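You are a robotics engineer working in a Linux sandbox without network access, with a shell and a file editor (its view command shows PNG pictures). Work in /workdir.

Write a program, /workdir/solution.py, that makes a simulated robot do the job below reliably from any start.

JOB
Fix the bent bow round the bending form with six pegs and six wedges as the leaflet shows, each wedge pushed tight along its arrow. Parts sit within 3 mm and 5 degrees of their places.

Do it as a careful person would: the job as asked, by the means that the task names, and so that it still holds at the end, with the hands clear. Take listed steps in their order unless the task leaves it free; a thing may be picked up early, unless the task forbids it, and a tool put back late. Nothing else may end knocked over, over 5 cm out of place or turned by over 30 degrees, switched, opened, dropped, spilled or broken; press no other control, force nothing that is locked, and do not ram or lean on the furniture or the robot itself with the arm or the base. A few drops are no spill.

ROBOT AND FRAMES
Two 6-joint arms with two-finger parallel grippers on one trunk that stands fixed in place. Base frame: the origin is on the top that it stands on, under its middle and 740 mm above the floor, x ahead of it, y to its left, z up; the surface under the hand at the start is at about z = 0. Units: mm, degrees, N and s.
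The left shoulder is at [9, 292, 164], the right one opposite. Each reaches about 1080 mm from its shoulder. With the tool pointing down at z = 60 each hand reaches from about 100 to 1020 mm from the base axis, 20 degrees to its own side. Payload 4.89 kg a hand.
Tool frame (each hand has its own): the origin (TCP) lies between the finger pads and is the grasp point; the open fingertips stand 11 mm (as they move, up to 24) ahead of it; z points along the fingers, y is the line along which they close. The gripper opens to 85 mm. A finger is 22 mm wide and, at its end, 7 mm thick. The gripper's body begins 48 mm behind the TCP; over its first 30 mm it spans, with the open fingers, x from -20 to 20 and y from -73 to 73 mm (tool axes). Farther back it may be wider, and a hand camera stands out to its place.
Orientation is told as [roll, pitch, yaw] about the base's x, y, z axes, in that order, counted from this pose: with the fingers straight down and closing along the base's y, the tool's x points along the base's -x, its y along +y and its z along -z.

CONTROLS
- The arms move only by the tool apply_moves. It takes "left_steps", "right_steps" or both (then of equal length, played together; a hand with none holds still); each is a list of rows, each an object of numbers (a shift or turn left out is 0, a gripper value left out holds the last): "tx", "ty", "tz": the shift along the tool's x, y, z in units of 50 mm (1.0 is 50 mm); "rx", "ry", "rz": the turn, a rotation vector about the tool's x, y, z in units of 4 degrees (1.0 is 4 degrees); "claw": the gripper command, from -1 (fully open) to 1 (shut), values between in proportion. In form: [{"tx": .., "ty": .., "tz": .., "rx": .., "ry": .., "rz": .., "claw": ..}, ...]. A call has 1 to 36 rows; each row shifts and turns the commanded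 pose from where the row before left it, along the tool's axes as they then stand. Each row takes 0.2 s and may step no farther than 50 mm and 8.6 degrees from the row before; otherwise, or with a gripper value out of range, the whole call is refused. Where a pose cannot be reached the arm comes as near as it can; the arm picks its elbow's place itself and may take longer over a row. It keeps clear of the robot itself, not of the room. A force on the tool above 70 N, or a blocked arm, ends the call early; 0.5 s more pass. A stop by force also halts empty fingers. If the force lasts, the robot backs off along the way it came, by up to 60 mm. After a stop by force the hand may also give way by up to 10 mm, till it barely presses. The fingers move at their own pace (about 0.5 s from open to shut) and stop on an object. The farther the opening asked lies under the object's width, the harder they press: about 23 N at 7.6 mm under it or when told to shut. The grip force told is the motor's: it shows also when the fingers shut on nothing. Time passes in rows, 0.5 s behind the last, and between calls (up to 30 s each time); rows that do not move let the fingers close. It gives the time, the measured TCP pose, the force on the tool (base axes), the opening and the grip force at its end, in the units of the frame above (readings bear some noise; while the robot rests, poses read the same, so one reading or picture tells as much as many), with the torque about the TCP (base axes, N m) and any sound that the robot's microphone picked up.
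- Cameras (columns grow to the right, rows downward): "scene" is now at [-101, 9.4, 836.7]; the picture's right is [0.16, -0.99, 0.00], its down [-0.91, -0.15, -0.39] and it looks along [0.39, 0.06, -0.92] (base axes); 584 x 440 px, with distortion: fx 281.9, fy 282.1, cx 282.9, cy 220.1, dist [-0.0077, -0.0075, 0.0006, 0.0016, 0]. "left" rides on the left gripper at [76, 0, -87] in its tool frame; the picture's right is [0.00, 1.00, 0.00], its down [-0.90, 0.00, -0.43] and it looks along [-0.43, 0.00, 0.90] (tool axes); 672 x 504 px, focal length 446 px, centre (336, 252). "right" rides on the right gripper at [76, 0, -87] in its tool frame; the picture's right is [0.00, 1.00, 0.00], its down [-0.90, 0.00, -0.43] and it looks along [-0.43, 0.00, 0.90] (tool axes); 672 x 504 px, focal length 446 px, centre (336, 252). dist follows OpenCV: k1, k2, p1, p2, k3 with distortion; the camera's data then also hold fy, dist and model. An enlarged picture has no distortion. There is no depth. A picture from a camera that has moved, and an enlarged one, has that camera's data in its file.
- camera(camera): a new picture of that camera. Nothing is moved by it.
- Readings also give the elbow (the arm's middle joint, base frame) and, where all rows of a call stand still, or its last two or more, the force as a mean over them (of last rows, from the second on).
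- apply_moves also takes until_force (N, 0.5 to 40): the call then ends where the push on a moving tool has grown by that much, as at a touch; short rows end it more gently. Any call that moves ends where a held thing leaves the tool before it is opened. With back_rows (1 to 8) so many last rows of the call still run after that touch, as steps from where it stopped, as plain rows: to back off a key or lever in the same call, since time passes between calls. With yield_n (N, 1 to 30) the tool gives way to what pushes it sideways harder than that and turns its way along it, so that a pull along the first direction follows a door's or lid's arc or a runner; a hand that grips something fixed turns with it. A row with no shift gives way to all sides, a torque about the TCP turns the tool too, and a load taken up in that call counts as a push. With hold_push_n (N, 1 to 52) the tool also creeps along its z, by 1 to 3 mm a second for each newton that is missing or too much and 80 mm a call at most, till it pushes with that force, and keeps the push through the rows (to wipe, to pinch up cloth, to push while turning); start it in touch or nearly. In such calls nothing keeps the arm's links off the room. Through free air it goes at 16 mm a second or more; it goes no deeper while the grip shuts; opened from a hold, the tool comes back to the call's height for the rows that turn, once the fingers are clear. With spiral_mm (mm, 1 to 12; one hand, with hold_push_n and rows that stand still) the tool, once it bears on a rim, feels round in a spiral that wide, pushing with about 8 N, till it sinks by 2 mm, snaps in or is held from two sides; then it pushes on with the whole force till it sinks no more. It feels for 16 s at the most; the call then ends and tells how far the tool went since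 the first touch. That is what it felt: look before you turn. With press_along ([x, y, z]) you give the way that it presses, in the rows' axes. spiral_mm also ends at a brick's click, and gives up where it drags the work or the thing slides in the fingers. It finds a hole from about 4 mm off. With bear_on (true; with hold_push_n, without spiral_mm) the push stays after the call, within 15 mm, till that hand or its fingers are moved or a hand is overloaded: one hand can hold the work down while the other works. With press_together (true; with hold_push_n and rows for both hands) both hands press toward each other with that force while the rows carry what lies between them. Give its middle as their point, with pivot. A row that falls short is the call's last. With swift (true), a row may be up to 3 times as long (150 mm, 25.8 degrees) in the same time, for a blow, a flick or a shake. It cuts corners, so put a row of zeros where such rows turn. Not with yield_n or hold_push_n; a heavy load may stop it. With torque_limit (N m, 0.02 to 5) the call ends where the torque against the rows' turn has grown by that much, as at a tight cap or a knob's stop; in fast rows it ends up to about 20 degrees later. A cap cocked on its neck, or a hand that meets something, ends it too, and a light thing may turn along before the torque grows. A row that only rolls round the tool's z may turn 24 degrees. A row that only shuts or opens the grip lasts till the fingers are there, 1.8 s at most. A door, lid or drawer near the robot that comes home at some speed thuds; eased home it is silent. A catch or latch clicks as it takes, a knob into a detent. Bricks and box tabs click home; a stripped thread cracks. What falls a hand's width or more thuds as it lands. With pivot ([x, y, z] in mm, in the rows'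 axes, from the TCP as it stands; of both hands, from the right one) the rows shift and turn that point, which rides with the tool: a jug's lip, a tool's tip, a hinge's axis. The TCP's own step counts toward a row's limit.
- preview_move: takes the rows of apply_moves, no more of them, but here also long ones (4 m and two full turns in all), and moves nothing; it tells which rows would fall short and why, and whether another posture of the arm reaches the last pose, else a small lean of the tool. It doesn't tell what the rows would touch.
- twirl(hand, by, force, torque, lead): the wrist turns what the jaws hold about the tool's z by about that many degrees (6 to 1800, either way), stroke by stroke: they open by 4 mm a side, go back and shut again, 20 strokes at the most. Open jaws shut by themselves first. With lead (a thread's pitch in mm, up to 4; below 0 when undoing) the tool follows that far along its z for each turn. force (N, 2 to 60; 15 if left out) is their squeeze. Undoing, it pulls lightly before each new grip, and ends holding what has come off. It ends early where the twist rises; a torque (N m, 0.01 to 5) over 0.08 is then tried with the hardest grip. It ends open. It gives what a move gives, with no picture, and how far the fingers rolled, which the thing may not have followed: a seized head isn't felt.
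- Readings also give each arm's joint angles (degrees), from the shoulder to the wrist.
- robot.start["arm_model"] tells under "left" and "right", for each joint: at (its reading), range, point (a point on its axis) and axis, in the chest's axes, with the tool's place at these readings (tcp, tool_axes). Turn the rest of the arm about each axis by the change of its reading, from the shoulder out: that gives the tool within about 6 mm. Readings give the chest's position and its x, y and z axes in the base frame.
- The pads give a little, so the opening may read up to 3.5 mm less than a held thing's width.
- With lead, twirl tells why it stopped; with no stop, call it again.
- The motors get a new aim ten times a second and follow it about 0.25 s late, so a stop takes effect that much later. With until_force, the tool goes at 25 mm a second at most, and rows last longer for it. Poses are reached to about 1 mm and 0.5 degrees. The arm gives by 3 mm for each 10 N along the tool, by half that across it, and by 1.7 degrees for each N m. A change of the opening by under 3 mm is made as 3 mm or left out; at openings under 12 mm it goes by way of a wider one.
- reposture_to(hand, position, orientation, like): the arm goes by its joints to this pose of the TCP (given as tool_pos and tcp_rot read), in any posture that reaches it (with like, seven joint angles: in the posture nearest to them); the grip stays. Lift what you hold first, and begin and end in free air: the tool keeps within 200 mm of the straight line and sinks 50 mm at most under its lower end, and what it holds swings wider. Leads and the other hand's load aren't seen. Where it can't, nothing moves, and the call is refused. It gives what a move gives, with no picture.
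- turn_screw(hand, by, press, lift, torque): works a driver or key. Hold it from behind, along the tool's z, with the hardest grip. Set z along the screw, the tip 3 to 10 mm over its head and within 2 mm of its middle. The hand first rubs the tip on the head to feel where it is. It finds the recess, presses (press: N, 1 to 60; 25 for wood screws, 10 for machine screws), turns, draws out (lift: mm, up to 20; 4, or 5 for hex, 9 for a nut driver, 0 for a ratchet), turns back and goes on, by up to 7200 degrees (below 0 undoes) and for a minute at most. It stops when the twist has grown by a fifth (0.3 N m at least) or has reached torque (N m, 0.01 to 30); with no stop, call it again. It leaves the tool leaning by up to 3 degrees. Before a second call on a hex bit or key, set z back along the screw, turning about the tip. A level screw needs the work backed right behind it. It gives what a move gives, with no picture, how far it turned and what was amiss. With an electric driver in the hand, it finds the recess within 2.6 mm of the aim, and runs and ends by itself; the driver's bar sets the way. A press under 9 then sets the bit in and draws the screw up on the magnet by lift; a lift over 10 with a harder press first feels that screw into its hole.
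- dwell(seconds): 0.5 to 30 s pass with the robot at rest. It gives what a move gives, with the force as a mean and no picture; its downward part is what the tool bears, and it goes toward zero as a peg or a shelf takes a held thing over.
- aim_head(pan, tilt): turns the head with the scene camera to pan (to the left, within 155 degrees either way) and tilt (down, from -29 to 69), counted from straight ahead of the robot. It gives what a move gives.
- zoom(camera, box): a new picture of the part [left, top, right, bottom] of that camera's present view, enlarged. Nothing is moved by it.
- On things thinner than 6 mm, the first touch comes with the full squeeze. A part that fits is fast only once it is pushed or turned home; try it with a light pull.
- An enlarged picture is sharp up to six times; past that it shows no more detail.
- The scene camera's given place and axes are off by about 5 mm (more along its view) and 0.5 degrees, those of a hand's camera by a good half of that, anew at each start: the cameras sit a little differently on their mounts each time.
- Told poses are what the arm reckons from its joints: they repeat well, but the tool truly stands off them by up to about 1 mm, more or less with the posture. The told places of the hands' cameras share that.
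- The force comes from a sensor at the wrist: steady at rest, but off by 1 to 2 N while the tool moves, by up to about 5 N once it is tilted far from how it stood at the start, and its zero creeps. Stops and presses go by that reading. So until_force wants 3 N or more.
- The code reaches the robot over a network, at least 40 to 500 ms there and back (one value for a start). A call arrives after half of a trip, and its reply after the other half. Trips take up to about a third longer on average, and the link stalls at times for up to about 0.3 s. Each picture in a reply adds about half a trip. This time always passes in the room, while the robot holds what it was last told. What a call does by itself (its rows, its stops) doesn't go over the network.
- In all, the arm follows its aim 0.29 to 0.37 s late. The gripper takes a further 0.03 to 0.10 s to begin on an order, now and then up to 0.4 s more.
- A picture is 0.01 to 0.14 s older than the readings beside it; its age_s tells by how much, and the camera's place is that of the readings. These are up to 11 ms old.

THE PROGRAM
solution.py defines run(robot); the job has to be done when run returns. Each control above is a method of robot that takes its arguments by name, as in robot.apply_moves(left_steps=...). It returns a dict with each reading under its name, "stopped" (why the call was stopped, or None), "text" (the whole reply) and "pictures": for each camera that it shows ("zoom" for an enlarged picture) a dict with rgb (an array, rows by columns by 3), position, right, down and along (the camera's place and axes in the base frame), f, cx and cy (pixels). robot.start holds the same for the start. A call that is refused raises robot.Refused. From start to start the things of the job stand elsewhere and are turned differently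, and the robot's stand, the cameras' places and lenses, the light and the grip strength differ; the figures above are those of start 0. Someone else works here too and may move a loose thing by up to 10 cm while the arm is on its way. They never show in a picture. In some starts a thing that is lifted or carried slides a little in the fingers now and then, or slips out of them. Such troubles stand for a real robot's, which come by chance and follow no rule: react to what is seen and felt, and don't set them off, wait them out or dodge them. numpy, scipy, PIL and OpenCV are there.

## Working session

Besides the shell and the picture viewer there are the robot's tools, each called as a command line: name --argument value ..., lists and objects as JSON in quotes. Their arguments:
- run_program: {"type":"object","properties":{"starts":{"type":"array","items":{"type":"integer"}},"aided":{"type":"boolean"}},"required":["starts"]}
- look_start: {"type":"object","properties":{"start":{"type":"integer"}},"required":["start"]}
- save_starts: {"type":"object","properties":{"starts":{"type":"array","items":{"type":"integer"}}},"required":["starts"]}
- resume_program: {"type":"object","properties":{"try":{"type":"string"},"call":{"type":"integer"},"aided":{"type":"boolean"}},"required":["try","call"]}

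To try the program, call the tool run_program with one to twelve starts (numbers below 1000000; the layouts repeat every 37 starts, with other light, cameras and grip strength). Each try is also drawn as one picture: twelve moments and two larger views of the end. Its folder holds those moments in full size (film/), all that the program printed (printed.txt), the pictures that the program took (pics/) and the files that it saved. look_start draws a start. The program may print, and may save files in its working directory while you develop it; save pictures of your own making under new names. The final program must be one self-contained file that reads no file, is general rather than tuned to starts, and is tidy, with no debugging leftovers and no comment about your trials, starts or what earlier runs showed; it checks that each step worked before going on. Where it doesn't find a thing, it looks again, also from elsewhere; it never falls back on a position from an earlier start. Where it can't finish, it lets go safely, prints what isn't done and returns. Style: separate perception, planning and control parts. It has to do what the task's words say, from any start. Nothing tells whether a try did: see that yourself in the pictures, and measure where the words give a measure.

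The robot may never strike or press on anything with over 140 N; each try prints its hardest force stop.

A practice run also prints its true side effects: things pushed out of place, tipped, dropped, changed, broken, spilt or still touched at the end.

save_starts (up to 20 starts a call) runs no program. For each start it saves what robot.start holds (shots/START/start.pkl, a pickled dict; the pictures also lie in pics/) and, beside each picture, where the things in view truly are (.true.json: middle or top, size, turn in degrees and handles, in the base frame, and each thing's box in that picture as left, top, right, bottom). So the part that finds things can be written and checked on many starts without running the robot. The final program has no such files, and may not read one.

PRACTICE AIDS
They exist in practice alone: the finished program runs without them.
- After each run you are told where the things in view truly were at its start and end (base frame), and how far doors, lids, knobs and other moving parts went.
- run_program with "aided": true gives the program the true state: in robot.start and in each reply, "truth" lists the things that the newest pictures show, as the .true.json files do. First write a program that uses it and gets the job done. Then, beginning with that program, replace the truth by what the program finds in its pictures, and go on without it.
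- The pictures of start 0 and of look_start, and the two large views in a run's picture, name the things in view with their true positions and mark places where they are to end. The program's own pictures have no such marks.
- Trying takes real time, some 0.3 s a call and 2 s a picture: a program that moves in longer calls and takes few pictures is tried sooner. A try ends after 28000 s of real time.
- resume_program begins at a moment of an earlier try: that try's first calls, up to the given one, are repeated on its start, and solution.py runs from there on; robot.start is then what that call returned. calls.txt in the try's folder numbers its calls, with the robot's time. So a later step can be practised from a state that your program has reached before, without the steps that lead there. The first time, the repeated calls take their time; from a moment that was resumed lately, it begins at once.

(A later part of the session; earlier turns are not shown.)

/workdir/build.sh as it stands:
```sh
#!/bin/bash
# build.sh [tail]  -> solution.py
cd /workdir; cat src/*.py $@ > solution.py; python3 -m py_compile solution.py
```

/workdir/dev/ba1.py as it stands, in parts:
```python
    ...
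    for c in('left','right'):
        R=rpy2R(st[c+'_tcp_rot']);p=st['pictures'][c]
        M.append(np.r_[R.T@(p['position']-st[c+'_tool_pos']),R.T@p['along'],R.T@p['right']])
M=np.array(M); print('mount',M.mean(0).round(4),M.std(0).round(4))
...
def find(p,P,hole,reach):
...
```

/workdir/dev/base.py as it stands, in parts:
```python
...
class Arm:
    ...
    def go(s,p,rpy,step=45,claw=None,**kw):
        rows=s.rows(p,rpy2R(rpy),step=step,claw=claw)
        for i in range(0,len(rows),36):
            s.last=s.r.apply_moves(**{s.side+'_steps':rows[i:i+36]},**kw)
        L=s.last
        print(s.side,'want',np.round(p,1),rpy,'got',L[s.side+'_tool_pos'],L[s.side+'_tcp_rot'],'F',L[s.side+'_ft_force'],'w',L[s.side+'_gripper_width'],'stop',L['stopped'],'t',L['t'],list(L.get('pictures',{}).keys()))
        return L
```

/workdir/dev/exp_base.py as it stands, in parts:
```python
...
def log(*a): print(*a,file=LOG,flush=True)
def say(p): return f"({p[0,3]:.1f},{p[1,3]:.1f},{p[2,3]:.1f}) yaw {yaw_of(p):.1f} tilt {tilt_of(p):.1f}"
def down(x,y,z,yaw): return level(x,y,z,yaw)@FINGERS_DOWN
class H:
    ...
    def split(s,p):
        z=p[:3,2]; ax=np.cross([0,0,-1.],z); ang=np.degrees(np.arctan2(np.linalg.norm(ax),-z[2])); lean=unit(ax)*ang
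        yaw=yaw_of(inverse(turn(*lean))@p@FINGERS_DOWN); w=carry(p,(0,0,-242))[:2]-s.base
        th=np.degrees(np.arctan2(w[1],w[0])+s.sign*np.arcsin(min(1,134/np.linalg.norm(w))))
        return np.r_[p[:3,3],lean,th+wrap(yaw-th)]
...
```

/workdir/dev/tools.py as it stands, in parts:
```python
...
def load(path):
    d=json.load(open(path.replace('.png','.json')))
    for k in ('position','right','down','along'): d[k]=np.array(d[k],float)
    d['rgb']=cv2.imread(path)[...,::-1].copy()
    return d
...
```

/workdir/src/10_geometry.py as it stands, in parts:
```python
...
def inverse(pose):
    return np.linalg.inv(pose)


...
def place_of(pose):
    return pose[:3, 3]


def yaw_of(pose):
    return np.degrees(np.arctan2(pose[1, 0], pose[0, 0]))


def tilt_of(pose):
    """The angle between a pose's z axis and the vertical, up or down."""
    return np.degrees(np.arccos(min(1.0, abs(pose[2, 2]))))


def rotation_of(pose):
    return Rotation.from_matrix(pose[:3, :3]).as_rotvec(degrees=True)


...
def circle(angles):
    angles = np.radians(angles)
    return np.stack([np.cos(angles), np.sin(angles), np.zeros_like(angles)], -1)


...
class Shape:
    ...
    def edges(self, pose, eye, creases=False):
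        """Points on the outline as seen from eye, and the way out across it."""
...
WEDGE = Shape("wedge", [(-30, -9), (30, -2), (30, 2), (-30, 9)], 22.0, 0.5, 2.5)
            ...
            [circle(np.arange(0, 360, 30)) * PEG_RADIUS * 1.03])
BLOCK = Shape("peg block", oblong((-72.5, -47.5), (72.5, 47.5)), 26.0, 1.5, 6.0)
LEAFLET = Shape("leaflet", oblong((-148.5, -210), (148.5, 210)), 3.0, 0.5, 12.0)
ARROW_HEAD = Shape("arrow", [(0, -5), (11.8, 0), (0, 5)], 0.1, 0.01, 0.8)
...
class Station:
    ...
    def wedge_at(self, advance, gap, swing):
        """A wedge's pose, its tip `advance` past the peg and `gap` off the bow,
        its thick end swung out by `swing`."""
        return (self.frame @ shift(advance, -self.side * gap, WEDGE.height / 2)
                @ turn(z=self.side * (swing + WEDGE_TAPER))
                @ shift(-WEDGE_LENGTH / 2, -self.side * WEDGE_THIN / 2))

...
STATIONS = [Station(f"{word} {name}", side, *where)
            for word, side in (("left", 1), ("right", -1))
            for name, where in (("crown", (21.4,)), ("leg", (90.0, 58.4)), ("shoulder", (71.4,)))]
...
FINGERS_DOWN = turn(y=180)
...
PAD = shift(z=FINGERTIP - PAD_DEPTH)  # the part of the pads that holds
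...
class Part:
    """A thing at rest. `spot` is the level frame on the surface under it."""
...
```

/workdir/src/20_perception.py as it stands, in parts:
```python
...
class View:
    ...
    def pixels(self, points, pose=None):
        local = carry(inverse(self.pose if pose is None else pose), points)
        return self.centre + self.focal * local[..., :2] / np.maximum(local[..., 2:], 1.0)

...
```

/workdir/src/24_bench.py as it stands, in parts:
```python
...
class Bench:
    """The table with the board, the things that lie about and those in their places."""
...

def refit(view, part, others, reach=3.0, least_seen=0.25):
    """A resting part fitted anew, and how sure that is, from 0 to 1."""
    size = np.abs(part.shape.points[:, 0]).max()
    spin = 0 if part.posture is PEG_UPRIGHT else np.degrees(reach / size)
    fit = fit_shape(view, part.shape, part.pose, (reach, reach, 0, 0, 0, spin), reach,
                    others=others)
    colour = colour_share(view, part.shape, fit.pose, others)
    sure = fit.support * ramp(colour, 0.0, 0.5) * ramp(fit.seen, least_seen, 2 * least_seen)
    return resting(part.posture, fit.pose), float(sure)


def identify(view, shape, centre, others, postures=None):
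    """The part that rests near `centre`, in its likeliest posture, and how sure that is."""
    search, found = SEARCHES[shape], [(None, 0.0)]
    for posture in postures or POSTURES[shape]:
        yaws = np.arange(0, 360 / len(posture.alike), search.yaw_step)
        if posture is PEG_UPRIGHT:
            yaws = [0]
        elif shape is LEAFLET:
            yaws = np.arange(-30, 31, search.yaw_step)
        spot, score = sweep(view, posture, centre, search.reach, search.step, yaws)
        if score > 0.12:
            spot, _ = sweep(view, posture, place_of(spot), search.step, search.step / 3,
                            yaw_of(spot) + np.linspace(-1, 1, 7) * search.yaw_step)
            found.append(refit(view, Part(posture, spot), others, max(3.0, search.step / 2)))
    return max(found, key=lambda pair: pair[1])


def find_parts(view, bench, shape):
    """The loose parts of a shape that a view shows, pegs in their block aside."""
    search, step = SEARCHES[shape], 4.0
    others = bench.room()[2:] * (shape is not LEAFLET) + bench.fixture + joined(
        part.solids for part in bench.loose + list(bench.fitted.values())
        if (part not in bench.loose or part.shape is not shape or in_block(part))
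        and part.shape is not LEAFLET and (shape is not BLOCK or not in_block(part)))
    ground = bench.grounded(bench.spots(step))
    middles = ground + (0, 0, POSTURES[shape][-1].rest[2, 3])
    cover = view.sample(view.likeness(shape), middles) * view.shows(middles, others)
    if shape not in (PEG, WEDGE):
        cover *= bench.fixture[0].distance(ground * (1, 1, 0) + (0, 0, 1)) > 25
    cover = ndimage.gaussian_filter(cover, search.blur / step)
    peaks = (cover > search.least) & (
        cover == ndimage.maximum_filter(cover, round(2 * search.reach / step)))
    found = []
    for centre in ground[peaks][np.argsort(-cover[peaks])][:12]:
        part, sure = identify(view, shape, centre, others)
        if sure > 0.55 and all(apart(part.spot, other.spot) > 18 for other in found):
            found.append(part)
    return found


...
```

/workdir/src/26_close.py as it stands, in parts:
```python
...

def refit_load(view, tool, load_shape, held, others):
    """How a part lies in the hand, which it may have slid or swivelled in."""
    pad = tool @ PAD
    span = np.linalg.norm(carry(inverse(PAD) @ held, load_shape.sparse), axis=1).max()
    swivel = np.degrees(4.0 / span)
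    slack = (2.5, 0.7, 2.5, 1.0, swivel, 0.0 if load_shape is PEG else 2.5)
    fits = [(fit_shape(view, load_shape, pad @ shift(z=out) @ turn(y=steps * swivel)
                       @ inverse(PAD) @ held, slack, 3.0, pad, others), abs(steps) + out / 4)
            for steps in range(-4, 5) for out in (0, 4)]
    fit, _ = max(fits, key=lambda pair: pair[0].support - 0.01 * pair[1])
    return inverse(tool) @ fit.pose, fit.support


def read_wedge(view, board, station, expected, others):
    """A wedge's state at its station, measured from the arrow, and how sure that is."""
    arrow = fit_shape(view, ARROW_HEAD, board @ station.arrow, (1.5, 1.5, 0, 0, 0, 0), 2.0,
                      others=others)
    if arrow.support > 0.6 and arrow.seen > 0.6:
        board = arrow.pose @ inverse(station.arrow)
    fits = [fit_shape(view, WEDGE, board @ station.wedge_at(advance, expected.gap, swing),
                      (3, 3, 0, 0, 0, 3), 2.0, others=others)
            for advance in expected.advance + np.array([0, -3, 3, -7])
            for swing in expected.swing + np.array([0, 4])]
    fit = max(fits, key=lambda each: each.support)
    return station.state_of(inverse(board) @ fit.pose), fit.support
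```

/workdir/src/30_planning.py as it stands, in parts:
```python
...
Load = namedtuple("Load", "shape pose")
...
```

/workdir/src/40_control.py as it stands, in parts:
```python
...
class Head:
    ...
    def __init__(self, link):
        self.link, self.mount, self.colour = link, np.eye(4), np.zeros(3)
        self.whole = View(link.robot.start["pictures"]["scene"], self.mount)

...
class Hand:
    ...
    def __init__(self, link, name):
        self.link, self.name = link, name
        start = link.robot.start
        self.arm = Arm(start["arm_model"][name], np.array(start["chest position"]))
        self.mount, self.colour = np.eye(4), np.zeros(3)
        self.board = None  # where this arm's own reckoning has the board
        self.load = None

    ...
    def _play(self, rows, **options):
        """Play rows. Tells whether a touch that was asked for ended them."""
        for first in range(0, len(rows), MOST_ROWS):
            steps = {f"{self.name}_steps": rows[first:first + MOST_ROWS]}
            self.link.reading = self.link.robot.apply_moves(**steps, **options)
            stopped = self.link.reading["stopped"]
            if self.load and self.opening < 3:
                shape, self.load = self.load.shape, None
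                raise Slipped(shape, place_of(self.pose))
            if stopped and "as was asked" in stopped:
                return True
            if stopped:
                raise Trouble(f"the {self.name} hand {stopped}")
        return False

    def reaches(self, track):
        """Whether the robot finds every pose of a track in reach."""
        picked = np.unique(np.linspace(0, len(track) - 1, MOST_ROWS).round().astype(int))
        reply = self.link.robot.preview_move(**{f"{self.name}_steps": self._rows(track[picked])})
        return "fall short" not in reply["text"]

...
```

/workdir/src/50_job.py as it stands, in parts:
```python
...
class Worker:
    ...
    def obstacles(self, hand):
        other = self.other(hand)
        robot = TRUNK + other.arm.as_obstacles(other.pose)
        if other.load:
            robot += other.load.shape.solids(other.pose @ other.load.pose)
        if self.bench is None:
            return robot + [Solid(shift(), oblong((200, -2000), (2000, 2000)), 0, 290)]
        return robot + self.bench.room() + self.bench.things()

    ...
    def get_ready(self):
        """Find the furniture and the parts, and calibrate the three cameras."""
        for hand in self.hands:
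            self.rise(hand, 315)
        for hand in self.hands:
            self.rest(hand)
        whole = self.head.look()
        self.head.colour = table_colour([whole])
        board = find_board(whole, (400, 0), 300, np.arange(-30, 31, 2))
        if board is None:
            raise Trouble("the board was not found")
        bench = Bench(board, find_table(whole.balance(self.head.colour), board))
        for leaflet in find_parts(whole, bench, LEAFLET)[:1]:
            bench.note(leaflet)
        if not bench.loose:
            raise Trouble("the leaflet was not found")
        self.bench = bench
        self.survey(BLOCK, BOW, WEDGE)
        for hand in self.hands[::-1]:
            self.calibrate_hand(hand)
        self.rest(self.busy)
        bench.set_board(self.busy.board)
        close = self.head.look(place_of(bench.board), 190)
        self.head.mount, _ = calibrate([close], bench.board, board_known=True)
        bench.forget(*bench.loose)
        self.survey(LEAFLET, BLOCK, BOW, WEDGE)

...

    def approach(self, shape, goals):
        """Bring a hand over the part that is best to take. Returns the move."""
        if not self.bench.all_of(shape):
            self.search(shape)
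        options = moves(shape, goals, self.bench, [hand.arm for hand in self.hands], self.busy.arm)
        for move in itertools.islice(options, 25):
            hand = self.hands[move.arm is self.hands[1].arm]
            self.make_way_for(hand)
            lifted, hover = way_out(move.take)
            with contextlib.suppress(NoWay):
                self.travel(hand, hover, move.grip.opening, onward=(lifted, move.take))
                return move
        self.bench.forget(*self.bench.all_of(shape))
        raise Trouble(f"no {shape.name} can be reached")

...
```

```bash
cd /workdir && cat > dev/tail.py <<'E'

# ---------------- development hooks
import pickle,sys,time,traceback,builtins
np.set_printoptions(suppress=True,precision=2,linewidth=200)
_G=globals(); LOG=open('log.txt','w'); DEV={'calls':0,'truth':[],'n':0,'t0':time.time()}
def log(*a): builtins.print(*a,file=LOG,flush=True)
def print(*a): builtins.print(*a); log('#####',*a,'| call',DEV['calls'],'real %.0f'%(time.time()-DEV['t0']))
def say(p): return f"({p[0,3]:.1f},{p[1,3]:.1f},{p[2,3]:.1f}) yaw {yaw_of(p):.1f} tilt {tilt_of(p):.1f}"
def near(name,p,r=45): return [(t['centre'],t['yaw'],t['tilt']) for t in DEV['truth'] if name in t['name'] and (name=='peg block' or 'block' not in t['name']) and np.hypot(*(np.array(t['centre'][:2])-p[:2,3]))<r]
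class Spy:
    def __init__(s,r): s.r=r; s.start=r.start; s.Refused=r.Refused
    def __getattr__(s,k):
        f=getattr(s.r,k)
        def call(**o):
            DEV['calls']+=1; r=f(**o)
            if r.get('truth'): DEV['truth']=r['truth']
            who=sys._getframe(2).f_code.co_name+'<'+sys._getframe(3).f_code.co_name+'<'+sys._getframe(4).f_code.co_name
            if k=='apply_moves':
                n='left' if 'left_steps' in o else 'right'
                extra=[f'{a}={b}' for a,b in r.items() if a not in('t','text','truth','stopped','pictures','taken') and not a.startswith(('left_','right_','chest','head','stopped in','left joints','right joints'))]
                log(f" {DEV['calls']} t{r['t']} {n[0]} {who} rows {len(o[n+'_steps'])}",r[n+'_tool_pos'],r[n+'_tcp_rot'],'F',r[n+'_ft_force'],'T',r[n+'_ft_torque'],'w',r[n+'_gripper_width'],('STOP '+r['stopped'][:130]) if r['stopped'] else '',*extra)
            elif k=='preview_move':
                if 'short' in r['text']: log(f" {DEV['calls']} preview",r['text'][:40],r['text'][r['text'].find('('):][:90])
            else: log(f" {DEV['calls']} {k} {who}",o)
            return r
        return call
def snap(view,tag,*fits):
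    im=np.clip(view.tone**2-4,0,255).astype(np.uint8)
    for shape,pose in fits:
        for u,v in view.pixels(shape.edges(pose,view.eye)[0]):
            if abs(u)<5000 and abs(v)<5000: cv2.circle(im,(int(round(u*8)),int(round(v*8))),4,(0,255,0),-1,cv2.LINE_AA,3)
    cv2.imwrite(f"v{DEV['calls']:03d}_{tag}.jpg",im[...,::-1])
def hook(name,after,owner=None):
    f=getattr(owner,name) if owner else _G[name]
    def g(*a,**k):
        r=f(*a,**k); after(r,*a,**k); return r
    setattr(owner,name,g) if owner else _G.__setitem__(name,g)
def pname(p): return [k for k,v in _G.items() if v is p][0]
def _fp(r,view,bench,shape):
    log('  find',shape.name,[(pname(p.posture),say(p.spot),near(shape.name,p.pose)) for p in r])
    if r: snap(view,shape.name[:5],*[(shape,p.pose) for p in r])
hook('find_parts',_fp)
hook('identify',lambda r,view,shape,c,*a: log('   identify',shape.name,c.round(),r[0] and (pname(r[0].posture),say(r[0].spot)),round(r[1],2)))
def _rf(r,view,part,*a,**k):
    if sys._getframe(2).f_code.co_name!='identify': log('   refit',part.shape.name,say(r[0].spot),round(r[1],2),near(part.shape.name,r[0].pose,25))
    if 'least_seen' in k: snap(view,'hover',(part.shape,r[0].pose))
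hook('refit',_rf)
def _rl(r,view,tool,shape,held,others):
    d=inverse(PAD)@r[0]@inverse(held)@PAD
    log('  load',shape.name,'moved',place_of(d),rotation_of(d),round(r[1],2),say(tool@r[0]),near(shape.name,tool@r[0],25)); snap(view,'load',(shape,tool@r[0]))
hook('refit_load',_rl)
def _rw(r,view,board,st,*a):
    p=board@st.wedge_at(*r[0]); log('  wedge',np.array(r[0]),round(r[1],2),near('wedge',p,25)); snap(view,'wedge',(WEDGE,p),(ARROW_HEAD,board@st.arrow))
hook('read_wedge',_rw)
hook('calibrate',lambda r,*a,**k: log('  CAL',place_of(r[0]),rotation_of(r[0]),say(r[1])))
hook('find_table',lambda r,*a: log('  table',r))
hook('approach',lambda r,*a: log('  MOVE',pname(r.part.posture),say(r.part.spot),'take',say(r.take@FINGERS_DOWN),'target',say(r.target),'final',r.final),Worker)
class _P(pickle.Pickler):
    def persistent_id(s,o):
        if isinstance(o,(Shape,Posture)): return pname(o)
        if isinstance(o,Station): return STATIONS.index(o)+1000
        if isinstance(o,Link): return 'link'
        if isinstance(o,type) and _G.get(o.__name__) is o: return o.__name__
class _U(pickle.Unpickler):
    def persistent_load(s,k): return s.link if k=='link' else STATIONS[k-1000] if isinstance(k,int) else _G[k]
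def _save(job,name):
    st=dict(job.__dict__); st['head']=(job.head.mount,job.head.colour); st['busy']=job.hands.index(job.busy)
    part=lambda p:(p.posture,p.spot)
    st['hands']=[(h.mount,h.colour,h.board,h.load and tuple(h.load)) for h in job.hands]
    b=job.bench; st['bench']=b and (b.board,b.table,[part(p) for p in b.loose],{k:part(p) for k,p in b.fitted.items()})
    with open(f"state_{DEV['calls']}.pkl",'wb') as f: _P(f).dump((name,st))
def load_state(robot,path,start):
    s0=pickle.load(open(f'/workdir/shots/{start%37}/start.pkl','rb'))
    robot.start=dict(robot.start,arm_model=s0['arm_model'],pictures=s0['pictures'])
    for k,v in s0.items(): robot.start.setdefault(k,v)
    job=Job(robot); u=_U(open(path,'rb')); u.link=job.link; name,st=u.load()
    job.head.mount,job.head.colour=st.pop('head'); job.busy=job.hands[st.pop('busy')]
    for h,v in zip(job.hands,st.pop('hands')): h.mount,h.colour,h.board,h.load=*v[:3],v[3] and Load(*v[3])
    b=st.pop('bench'); job.bench=Bench(*b[:2]); job.bench.loose=[Part(*p) for p in b[2]]; job.bench.fitted={k:Part(*p) for k,p in b[3].items()}
    job.__dict__.update(st); DEV['calls']=int(path.split('_')[-1][:-4])
    return job,name
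hook('attempt',lambda r,job,name,*a: _save(job,name),Job)
_run=run
def main(robot): _run(robot)
def run(robot):
    try: main(Spy(robot))
    except Exception: print(traceback.format_exc())
E
./build.sh dev/tail.py; cat dev/plan.txt | tail -n +10
```

```text
9 [-400 -600][390 600] L:22 | R:22 R:22 R:42 | R:52 R:52 R:24 L:X2 Rr0:52>L:52 Rr20:22>L:52 17
10 [-400 -600][390 600] L:22 | R:42 R:42 R:22 | R:52 R:52 R:22 R:22 Rr0:52>L:52 Rr20:52>L:52 14
```

run_program --starts '[0]' --aided true

```text
start 0: the program ran to its end; ended at 3 s after 2 calls; force stops 0; side effects: none; picture: runs/013_start0/film.png
truly, at the start (base frame, mm): bent oak bow middle [321.0, 430.0, 10.0], turned 107.0 degrees; walnut peg middle [414.0, -212.0, 40.0], turned -72.0 degrees; cherry wedge middle [35.0, -287.0, 11.0], turned -110.0 degrees; walnut peg middle [429.0, -260.0, 40.0], turned -72.0 degrees; cherry wedge middle [294.0, -237.0, 11.0], turned -19.0 degrees; walnut peg middle [444.0, -307.0, 40.0], turned -72.0 degrees; cherry wedge middle [582.0, -257.0, 11.0], turned -153.0 degrees; walnut peg middle [462.0, -197.0, 40.0], turned -72.0 degrees; cherry wedge middle [583.0, -368.0, 11.0], turned 63.0 degrees; walnut peg middle [477.0, -245.0, 40.0], turned -72.0 degrees; cherry wedge middle [164.0, -78.0, 11.0], turned 24.0 degrees; walnut peg middle [492.0, -292.0, 40.0], turned -72.0 degrees; leaflet middle [622.0, 72.0, 133.0], turned -91.0 degrees; peg block middle [453.0, -252.0, 13.0], turned -72.0 degrees
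truly, at the end (base frame, mm): bent oak bow middle [321.0, 430.0, 10.0], turned 107.0 degrees; walnut peg middle [414.0, -212.0, 40.0], turned -72.0 degrees; cherry wedge middle [35.0, -287.0, 11.0], turned -110.0 degrees; walnut peg middle [429.0, -260.0, 40.0], turned -72.0 degrees; cherry wedge middle [294.0, -237.0, 11.0], turned -19.0 degrees; walnut peg middle [444.0, -307.0, 40.0], turned -72.0 degrees; cherry wedge middle [582.0, -257.0, 11.0], turned -153.0 degrees; walnut peg middle [462.0, -197.0, 40.0], turned -72.0 degrees; cherry wedge middle [583.0, -368.0, 11.0], turned 63.0 degrees; walnut peg middle [477.0, -245.0, 40.0], turned -72.0 degrees; cherry wedge middle [164.0, -78.0, 11.0], turned 24.0 degrees; walnut peg middle [492.0, -292.0, 40.0], turned -72.0 degrees; leaflet middle [622.0, 72.0, 133.0], turned -91.0 degrees; peg block middle [453.0, -252.0, 13.0], turned -72.0 degrees
find the parts: the left hand finds no clear way
find the parts: the left hand finds no clear way
find the parts: the left hand finds no clear way
find the parts: the left hand finds no clear way
find the parts: the left hand finds no clear way
find the parts: the left hand finds no clear way
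Traceback (most recent call last):
  File "solution.py", line 1742, in run
    try: main(Spy(robot))
         ~~~~^^^^^^^^^^^^
  File "solution.py", line 1740, in main
    def main(robot): _run(robot)
                     ~~~~^^^^^^^
  File "solution.py", line 1654, in run
    job.rest(hand)
    ~~~~~~~~^^^^^^
  File "solution.py", line 1319, in rest
    self.travel(hand, rest_pose(hand.arm))
    ~~~~~~~~~~~^^^^^^^^^^^^^^^^^^^^^^^^^^^
  File "solution.py", line 1315, in travel
    raise NoWay(f"the {hand.name} hand finds no clear way")
<run_path>.NoWay: the left hand finds no clear way
```

```bash
cd /workdir && wc -l src/* && sed -i 's/oblong((200, -2000), (2000, 2000)), 0, 290/oblong((350, -2000), (2000, 2000)), 0, 290/' src/50_job.py && ./build.sh dev/tail.py
```

```text
   36 src/00_head.py
  360 src/10_geometry.py
  177 src/20_perception.py
  117 src/22_board.py
  132 src/24_bench.py
   29 src/26_close.py
  298 src/30_planning.py
  123 src/40_control.py
  384 src/50_job.py
 1656 total
```

run_program --starts '[0]' --aided true

```text
start 0: the program ran to its end; ended at 489 s after 313 calls; force stops 0; side effects: none; picture: runs/014_start0/film.png
truly, at the start (base frame, mm): bent oak bow middle [321.0, 430.0, 10.0], turned 107.0 degrees; walnut peg middle [414.0, -212.0, 40.0], turned -72.0 degrees; cherry wedge middle [35.0, -287.0, 11.0], turned -110.0 degrees; walnut peg middle [429.0, -260.0, 40.0], turned -72.0 degrees; cherry wedge middle [294.0, -237.0, 11.0], turned -19.0 degrees; walnut peg middle [444.0, -307.0, 40.0], turned -72.0 degrees; cherry wedge middle [582.0, -257.0, 11.0], turned -153.0 degrees; walnut peg middle [462.0, -197.0, 40.0], turned -72.0 degrees; cherry wedge middle [583.0, -368.0, 11.0], turned 63.0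 degrees; walnut peg middle [477.0, -245.0, 40.0], turned -72.0 degrees; cherry wedge middle [164.0, -78.0, 11.0], turned 24.0 degrees; walnut peg middle [492.0, -292.0, 40.0], turned -72.0 degrees; leaflet middle [622.0, 72.0, 133.0], turned -91.0 degrees; peg block middle [453.0, -252.0, 13.0], turned -72.0 degrees
truly, at the end (base frame, mm): bent oak bow middle [361.0, 45.0, 40.0], turned -90.0 degrees; walnut peg middle [294.0, 178.0, 39.0], turned -60.0 degrees; cherry wedge middle [35.0, -287.0, 11.0], turned -110.0 degrees; walnut peg middle [394.0, 171.0, 39.0], turned -60.0 degrees; cherry wedge middle [294.0, -237.0, 11.0], turned -19.0 degrees; walnut peg middle [444.0, -307.0, 40.0], turned -72.0 degrees; cherry wedge middle [582.0, -257.0, 11.0], turned -153.0 degrees; walnut peg middle [476.0, -3.0, 39.0], turned -60.0 degrees; cherry wedge middle [583.0, -368.0, 11.0], turned 63.0 degrees; walnut peg middle [294.0, -88.0, 39.0], turned -60.0 degrees; cherry wedge middle [164.0, -78.0, 11.0], turned 24.0 degrees; walnut peg middle [476.0, 94.0, 39.0], turned -59.0 degrees; cherry wedge middle [202.0, -363.0, 11.0], turned -80.0 degrees
done: find the parts
done: lay the bow
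set the left crown peg: the peg was missed
done: set the left crown peg
done: set the left leg peg
done: set the left shoulder peg
done: set the right crown peg
done: set the right leg peg
set the right shoulder peg: the peg was missed
set the right shoulder peg: the peg was missed
set the right shoulder peg: the peg was missed
set the right shoulder peg: the peg was missed
set the right shoulder peg: the peg was missed
set the right shoulder peg: the peg was missed
NOT DONE: set the right shoulder peg
NOT DONE: drive the left crown wedge
NOT DONE: drive the left leg wedge
NOT DONE: drive the left shoulder wedge
NOT DONE: drive the right crown wedge
NOT DONE: drive the right leg wedge
NOT DONE: drive the right shoulder wedge
```

```bash
cd /workdir/runs/014_start0 && grep -n "#####" log.txt | head -12; sed -n '1,/lay the bow/p' log.txt | grep -v -E "travel|camera|zoom" | cut -c1-230 | head -90
```

```text
133:##### done: find the parts | call 62 real 63
179:##### done: lay the bow | call 104 real 115
242:##### set the left crown peg: the peg was missed | call 128 real 144
320:##### done: set the left crown peg | call 165 real 179
336:##### done: set the left leg peg | call 179 real 194
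352:##### done: set the left shoulder peg | call 193 real 209
369:##### done: set the right crown peg | call 208 real 224
386:##### done: set the right leg peg | call 223 real 237
417:##### set the right shoulder peg: the peg was missed | call 239 real 253
428:##### set the right shoulder peg: the peg was missed | call 247 real 258
476:##### set the right shoulder peg: the peg was missed | call 270 real 280
497:##### set the right shoulder peg: the peg was missed | call 284 real 288
 1 t1.4 l follow<move<rise rows 3 [554.6, 79.4, 338.7] [0.0, 0.0, 0.0] F [-0.3, 1.5, -0.6] T [-0.21, -0.03, -0.01] w 85.3 
 2 t3.1 r follow<move<rise rows 5 [469.8, -436.3, 338.7] [-0.1, -0.1, 0.2] F [-0.3, 0.2, -0.2] T [-0.03, -0.04, -0.02] w 85.3 
  table (array([-400, -600]), array([390, 560]))
   identify leaflet [722.  11.   0.] ('LEAFLET_LEANING', '(592.8,75.7,-0.0) yaw -1.0 tilt 0.0') 0.91
   identify leaflet [ 282. -553.    0.] ('LEAFLET_LEANING', '(308.8,-645.4,-0.0) yaw 10.1 tilt 0.0') 0.21
   identify leaflet [266. 503.   0.] ('LEAFLET_LEANING', '(308.2,635.8,-0.0) yaw -13.5 tilt 0.0') 0.19
  find leaflet [('LEAFLET_LEANING', '(592.8,75.7,-0.0) yaw -1.0 tilt 0.0', [])]
   identify peg block [ 430. -241.    0.] ('BLOCK_FLAT', '(440.2,-247.0,-0.0) yaw 107.7 tilt 0.0') 0.92
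   identify peg block [250. 355.   0.] ('BLOCK_FLAT', '(271.9,383.0,0.0) yaw 164.2 tilt 0.0') 0.25
   identify peg block [ 722. -553.    0.] ('BLOCK_FLAT', '(675.0,-593.5,-0.0) yaw 158.4 tilt 0.0') 0.45
  find peg block [('BLOCK_FLAT', '(440.2,-247.0,-0.0) yaw 107.7 tilt 0.0', [])]
   identify peg block [ 426. -237.   26.] ('BLOCK_FLAT', '(420.8,-242.9,26.0) yaw 108.1 tilt 0.0') 0.5
   identify peg block [ 722. -553.    0.] ('BLOCK_FLAT', '(690.7,-600.4,-0.0) yaw 0.6 tilt 0.0') 0.42
  find peg block []
   identify bow [ 430. -241.   26.] ('BOW_FLAT', '(474.6,-184.2,26.0) yaw 156.4 tilt 0.0') 0.51
   identify bow [278. 351.   0.] ('BOW_FLAT', '(317.6,434.1,-0.0) yaw -162.1 tilt 0.0') 0.55
   identify bow [ 722. -553.    0.] ('BOW_FLAT', '(628.4,-508.5,-0.0) yaw -87.7 tilt 0.0') 0.4
   identify bow [ -66. -553.    0.] ('BOW_FLAT', '(36.8,-488.5,0.0) yaw -89.1 tilt 0.0') 0.16
   identify bow [722. 563.   0.] ('BOW_FLAT', '(836.6,480.3,-0.0) yaw -91.8 tilt 0.0') 0.41
   identify bow [-66. 123.   0.] ('BOW_FLAT', '(-149.6,135.5,0.0) yaw -1.1 tilt 0.0') 0.28
  find bow [('BOW_FLAT', '(317.6,434.1,-0.0) yaw -162.1 tilt 0.0', [([321.0, 430.0, 10.0], 107.0, 0)])]
   identify bow [270. 355.   0.] ('BOW_FLAT', '(316.2,432.9,-0.0) yaw -162.7 tilt 0.0') 0.52
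  find bow []
   identify wedge [ 190. -345.    0.] ('WEDGE_UPRIGHT', '(191.1,-359.4,-0.0) yaw -78.9 tilt 0.0') 0.94
   identify wedge [138. -85.   0.] ('WEDGE_UPRIGHT', '(152.9,-76.9,-0.0) yaw 23.5 tilt 0.0') 0.94
   identify wedge [  34. -269.    0.] ('WEDGE_UPRIGHT', '(25.2,-285.0,-0.0) yaw -109.7 tilt 0.0') 0.92
   identify wedge [ 266. -229.    0.] ('WEDGE_UPRIGHT', '(281.8,-234.0,0.0) yaw -19.2 tilt 0.0') 0.96
  find wedge [('WEDGE_UPRIGHT', '(191.1,-359.4,-0.0) yaw -78.9 tilt 0.0', [([202.0, -363.0, 11.0], -80.0, 0)]), ('WEDGE_UPRIGHT', '(152.9,-76.9,-0.0) yaw 23.5 tilt 0.0', [([164.0, -78.0, 11.0], 24.0, 0)]), ('WEDGE_UPRIGHT', '(25.2
   identify wedge [138. -85.   0.] ('WEDGE_UPRIGHT', '(152.9,-76.8,-0.0) yaw 23.7 tilt 0.0') 0.94
   identify wedge [  34. -269.    0.] ('WEDGE_UPRIGHT', '(25.6,-285.4,-0.0) yaw -107.6 tilt 0.0') 0.9
   identify wedge [ 266. -229.    0.] ('WEDGE_UPRIGHT', '(281.6,-234.1,0.0) yaw -19.3 tilt 0.0') 0.95
  find wedge [('WEDGE_UPRIGHT', '(152.9,-76.8,-0.0) yaw 23.7 tilt 0.0', [([164.0, -78.0, 11.0], 24.0, 0)]), ('WEDGE_UPRIGHT', '(25.6,-285.4,-0.0) yaw -107.6 tilt 0.0', [([35.0, -287.0, 11.0], -110.0, 0)]), ('WEDGE_UPRIGHT', '(281.
  find wedge []
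   identify wedge [ 566. -373.    0.] ('WEDGE_UPRIGHT', '(566.4,-361.7,-0.0) yaw 63.0 tilt 0.0') 0.94
   identify wedge [ 578. -249.    0.] ('WEDGE_UPRIGHT', '(566.0,-251.5,-0.0) yaw -153.8 tilt 0.0') 0.89
   identify wedge [ 266. -229.    0.] ('WEDGE_UPRIGHT', '(281.5,-234.2,-0.0) yaw -19.1 tilt 0.0') 0.93
  find wedge [('WEDGE_UPRIGHT', '(566.4,-361.7,-0.0) yaw 63.0 tilt 0.0', [([583.0, -368.0, 11.0], 63.0, 0)]), ('WEDGE_UPRIGHT', '(566.0,-251.5,-0.0) yaw -153.8 tilt 0.0', [([582.0, -257.0, 11.0], -153.0, 0)]), ('WEDGE_UPRIGHT', '(
   identify wedge [ 586. -237.    0.] ('WEDGE_ON_END', '(585.0,-243.5,0.0) yaw 104.1 tilt 0.0') 0.04
  find wedge []
  find wedge []
  CAL [ 2.39 -1.44  3.46] [0.11 0.08 0.25] (351.0,46.4,0.0) yaw 0.2 tilt 0.0
  CAL [ 4.28  1.5  -6.05] [-0.36  0.16  0.05] (350.9,45.6,0.0) yaw -0.2 tilt 0.0
  CAL [-3.61 -4.46 -1.05] [0.43 0.35 0.29] (350.9,45.6,0.0) yaw -0.2 tilt 0.0
   identify leaflet [739.   4.   0.] ('LEAFLET_LEANING', '(610.1,73.7,0.0) yaw -1.1 tilt 0.0') 0.86
   identify leaflet [ 285. -554.    0.] ('LEAFLET_LEANING', '(320.5,-652.1,0.0) yaw 9.0 tilt 0.0') 0.21
   identify leaflet [284. 514.   0.] ('LEAFLET_LEANING', '(321.6,643.4,-0.0) yaw -11.0 tilt 0.0') 0.17
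  find leaflet [('LEAFLET_LEANING', '(610.1,73.7,0.0) yaw -1.1 tilt 0.0', [])]
   identify leaflet [739.  24.   0.] ('LEAFLET_LEANING', '(610.1,70.3,-0.0) yaw -1.3 tilt 0.0') 0.71
  find leaflet [('LEAFLET_LEANING', '(610.1,70.3,-0.0) yaw -1.3 tilt 0.0', [])]
   identify peg block [ 446. -243.    0.] ('BLOCK_FLAT', '(452.9,-250.9,-0.0) yaw 107.4 tilt 0.0') 0.91
   identify peg block [264. 358.   0.] ('BLOCK_FLAT', '(284.3,382.8,0.0) yaw 164.9 tilt 0.0') 0.24
  find peg block [('BLOCK_FLAT', '(452.9,-250.9,-0.0) yaw 107.4 tilt 0.0', [])]
   identify peg block [ 442. -243.   26.] ('BLOCK_FLAT', '(435.7,-245.6,26.0) yaw 107.8 tilt 0.0') 0.62
  find peg block [('BLOCK_FLAT', '(435.7,-245.6,26.0) yaw 107.8 tilt 0.0', [])]
   refit peg (471.7,-282.5,32.0) yaw 107.8 tilt 0.0 0.81 [([492.0, -292.0, 40.0], -72.0, 0)]
   refit peg (425.1,-296.8,32.0) yaw 107.8 tilt 0.0 0.85 [([444.0, -307.0, 40.0], -72.0, 0)]
   refit peg (457.0,-236.3,32.0) yaw 107.8 tilt 0.0 0.82 [([477.0, -245.0, 40.0], -72.0, 0)]
   refit peg (410.2,-250.3,32.0) yaw 107.8 tilt 0.0 0.93 [([429.0, -260.0, 40.0], -72.0, 0)]
   refit peg (442.3,-189.8,32.0) yaw 107.8 tilt 0.0 0.83 [([462.0, -197.0, 40.0], -72.0, 0)]
   refit peg (395.7,-204.0,32.0) yaw 107.8 tilt 0.0 0.93 [([414.0, -212.0, 40.0], -72.0, 0)]
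   identify bow [292. 354.   0.] ('BOW_FLAT', '(331.9,435.7,-0.0) yaw -163.2 tilt 0.0') 0.57
   identify bow [ 345. -554.    0.] ('BOW_FLAT', '(451.3,-673.6,-0.0) yaw 176.3 tilt 0.0') 0.2
   identify bow [ 737. -556.    0.] ('BOW_FLAT', '(652.6,-467.9,-0.0) yaw -8.0 tilt 0.0') 0.39
   identify bow [741. 552.   0.] ('BOW_FLAT', '(853.0,424.0,-0.0) yaw -97.3 tilt 0.0') 0.4
   identify bow [ 738. -276.    0.] ('BOW_FLAT', '(853.3,-284.5,-0.0) yaw 97.4 tilt 0.0') 0.37
   identify bow [ -51. -553.    0.] ('BOW_FLAT', '(42.1,-463.0,-0.0) yaw -90.6 tilt 0.0') 0.18
  find bow [('BOW_FLAT', '(331.9,435.7,-0.0) yaw -163.2 tilt 0.0', [([321.0, 430.0, 10.0], 107.0, 0)])]
   identify bow [288. 354.   0.] ('BOW_FLAT', '(330.7,434.2,0.0) yaw -163.1 tilt 0.0') 0.53
  find bow []
   identify wedge [ 202. -350.    0.] ('WEDGE_UPRIGHT', '(200.1,-361.9,-0.0) yaw -79.5 tilt 0.0') 0.95
   identify wedge [  42. -273.    0.] ('WEDGE_UPRIGHT', '(33.4,-285.2,-0.0) yaw -110.2 tilt 0.0') 0.93
   identify wedge [150. -86.   0.] ('WEDGE_UPRIGHT', '(163.3,-77.0,-0.0) yaw 23.2 tilt 0.0') 0.93
   identify wedge [ 282. -234.    0.] ('WEDGE_UPRIGHT', '(292.5,-236.4,0.0) yaw -19.4 tilt 0.0') 0.96
  find wedge [('WEDGE_UPRIGHT', '(200.1,-361.9,-0.0) yaw -79.5 tilt 0.0', [([202.0, -363.0, 11.0], -80.0, 0)]), ('WEDGE_UPRIGHT', '(33.4,-285.2,-0.0) yaw -110.2 tilt 0.0', [([35.0, -287.0, 11.0], -110.0, 0)]), ('WEDGE_UPRIGHT', '(
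   identify wedge [150. -86.   0.] ('WEDGE_UPRIGHT', '(163.3,-77.1,-0.0) yaw 23.3 tilt 0.0') 0.92
   identify wedge [  42. -269.    0.] ('WEDGE_UPRIGHT', '(34.1,-285.7,-0.0) yaw -107.6 tilt 0.0') 0.89
   identify wedge [ 282. -234.    0.] ('WEDGE_UPRIGHT', '(292.5,-236.4,0.0) yaw -19.6 tilt 0.0') 0.96
  find wedge [('WEDGE_UPRIGHT', '(163.3,-77.1,-0.0) yaw 23.3 tilt 0.0', [([164.0, -78.0, 11.0], 24.0, 0)]), ('WEDGE_UPRIGHT', '(34.1,-285.7,-0.0) yaw -107.6 tilt 0.0', [([35.0, -287.0, 11.0], -110.0, 0)]), ('WEDGE_UPRIGHT', '(292.
  find wedge []
   identify wedge [ 582. -379.    0.] ('WEDGE_UPRIGHT', '(580.8,-368.5,-0.0) yaw 62.7 tilt 0.0') 0.95
   identify wedge [ 598. -251.    0.] ('WEDGE_UPRIGHT', '(581.2,-256.9,-0.0) yaw -154.1 tilt 0.0') 0.9
   identify wedge [ 282. -234.    0.] ('WEDGE_UPRIGHT', '(292.3,-236.6,-0.0) yaw -19.6 tilt 0.0') 0.93
  find wedge [('WEDGE_UPRIGHT', '(580.8,-368.5,-0.0) yaw 62.7 tilt 0.0', [([583.0, -368.0, 11.0], 63.0, 0)]), ('WEDGE_UPRIGHT', '(581.2,-256.9,-0.0) yaw -154.1 tilt 0.0', [([582.0, -257.0, 11.0], -153.0, 0)]), ('WEDGE_UPRIGHT', '(
   identify wedge [ 602. -243.    0.] ('WEDGE_ON_END', '(597.9,-247.9,-0.0) yaw 102.8 tilt 0.0') 0.11
  find wedge []
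  find wedge []
##### done: find the parts | call 62 real 63
   identify bow [324. 342.   0.] ('BOW_FLAT', '(328.7,432.8,0.0) yaw -163.3 tilt 0.0') 0.97
   identify bow [317. 558.   0.] ('BOW_FLAT', '(328.7,432.8,0.0) yaw -163.3 tilt 0.0') 0.97
  find bow [('BOW_FLAT', '(328.7,432.8,0.0) yaw -163.3 tilt 0.0', [([321.0, 430.0, 10.0], 107.0, 0)])]
```

```bash
cd /workdir && cat build.sh && wc -l src/*.py dev/*.py && ls runs | tail -20
```

```text
#!/bin/bash
# build.sh [tail]  -> solution.py
cd /workdir; cat src/*.py $@ > solution.py; python3 -m py_compile solution.py
    36 src/00_head.py
   360 src/10_geometry.py
   177 src/20_perception.py
   117 src/22_board.py
   132 src/24_bench.py
    29 src/26_close.py
   298 src/30_planning.py
   123 src/40_control.py
   384 src/50_job.py
    12 dev/ba0.py
    69 dev/ba1.py
    29 dev/base.py
    34 dev/colours.py
    47 dev/exp1.py
    36 dev/exp2.py
    45 dev/exp3.py
    50 dev/exp4.py
    37 dev/exp5.py
    80 dev/exp_base.py
    15 dev/grip.py
    19 dev/layouts.py
    62 dev/leaf.py
    37 dev/meas.py
    13 dev/mont.py
    17 dev/survey.py
    21 dev/t_cal.py
    29 dev/t_fit.py
     9 dev/t_leaf.py
    44 dev/t_plan.py
    13 dev/t_pv.py
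    87 dev/tail.py
    39 dev/tools.py
    16 dev/viz.py
  2516 total
002_start1
004_start0
005_start0
006_start0
007_start0
008_start25
009_start25
010_start25
011_start25
012_start25
013_start0
014_start0
```

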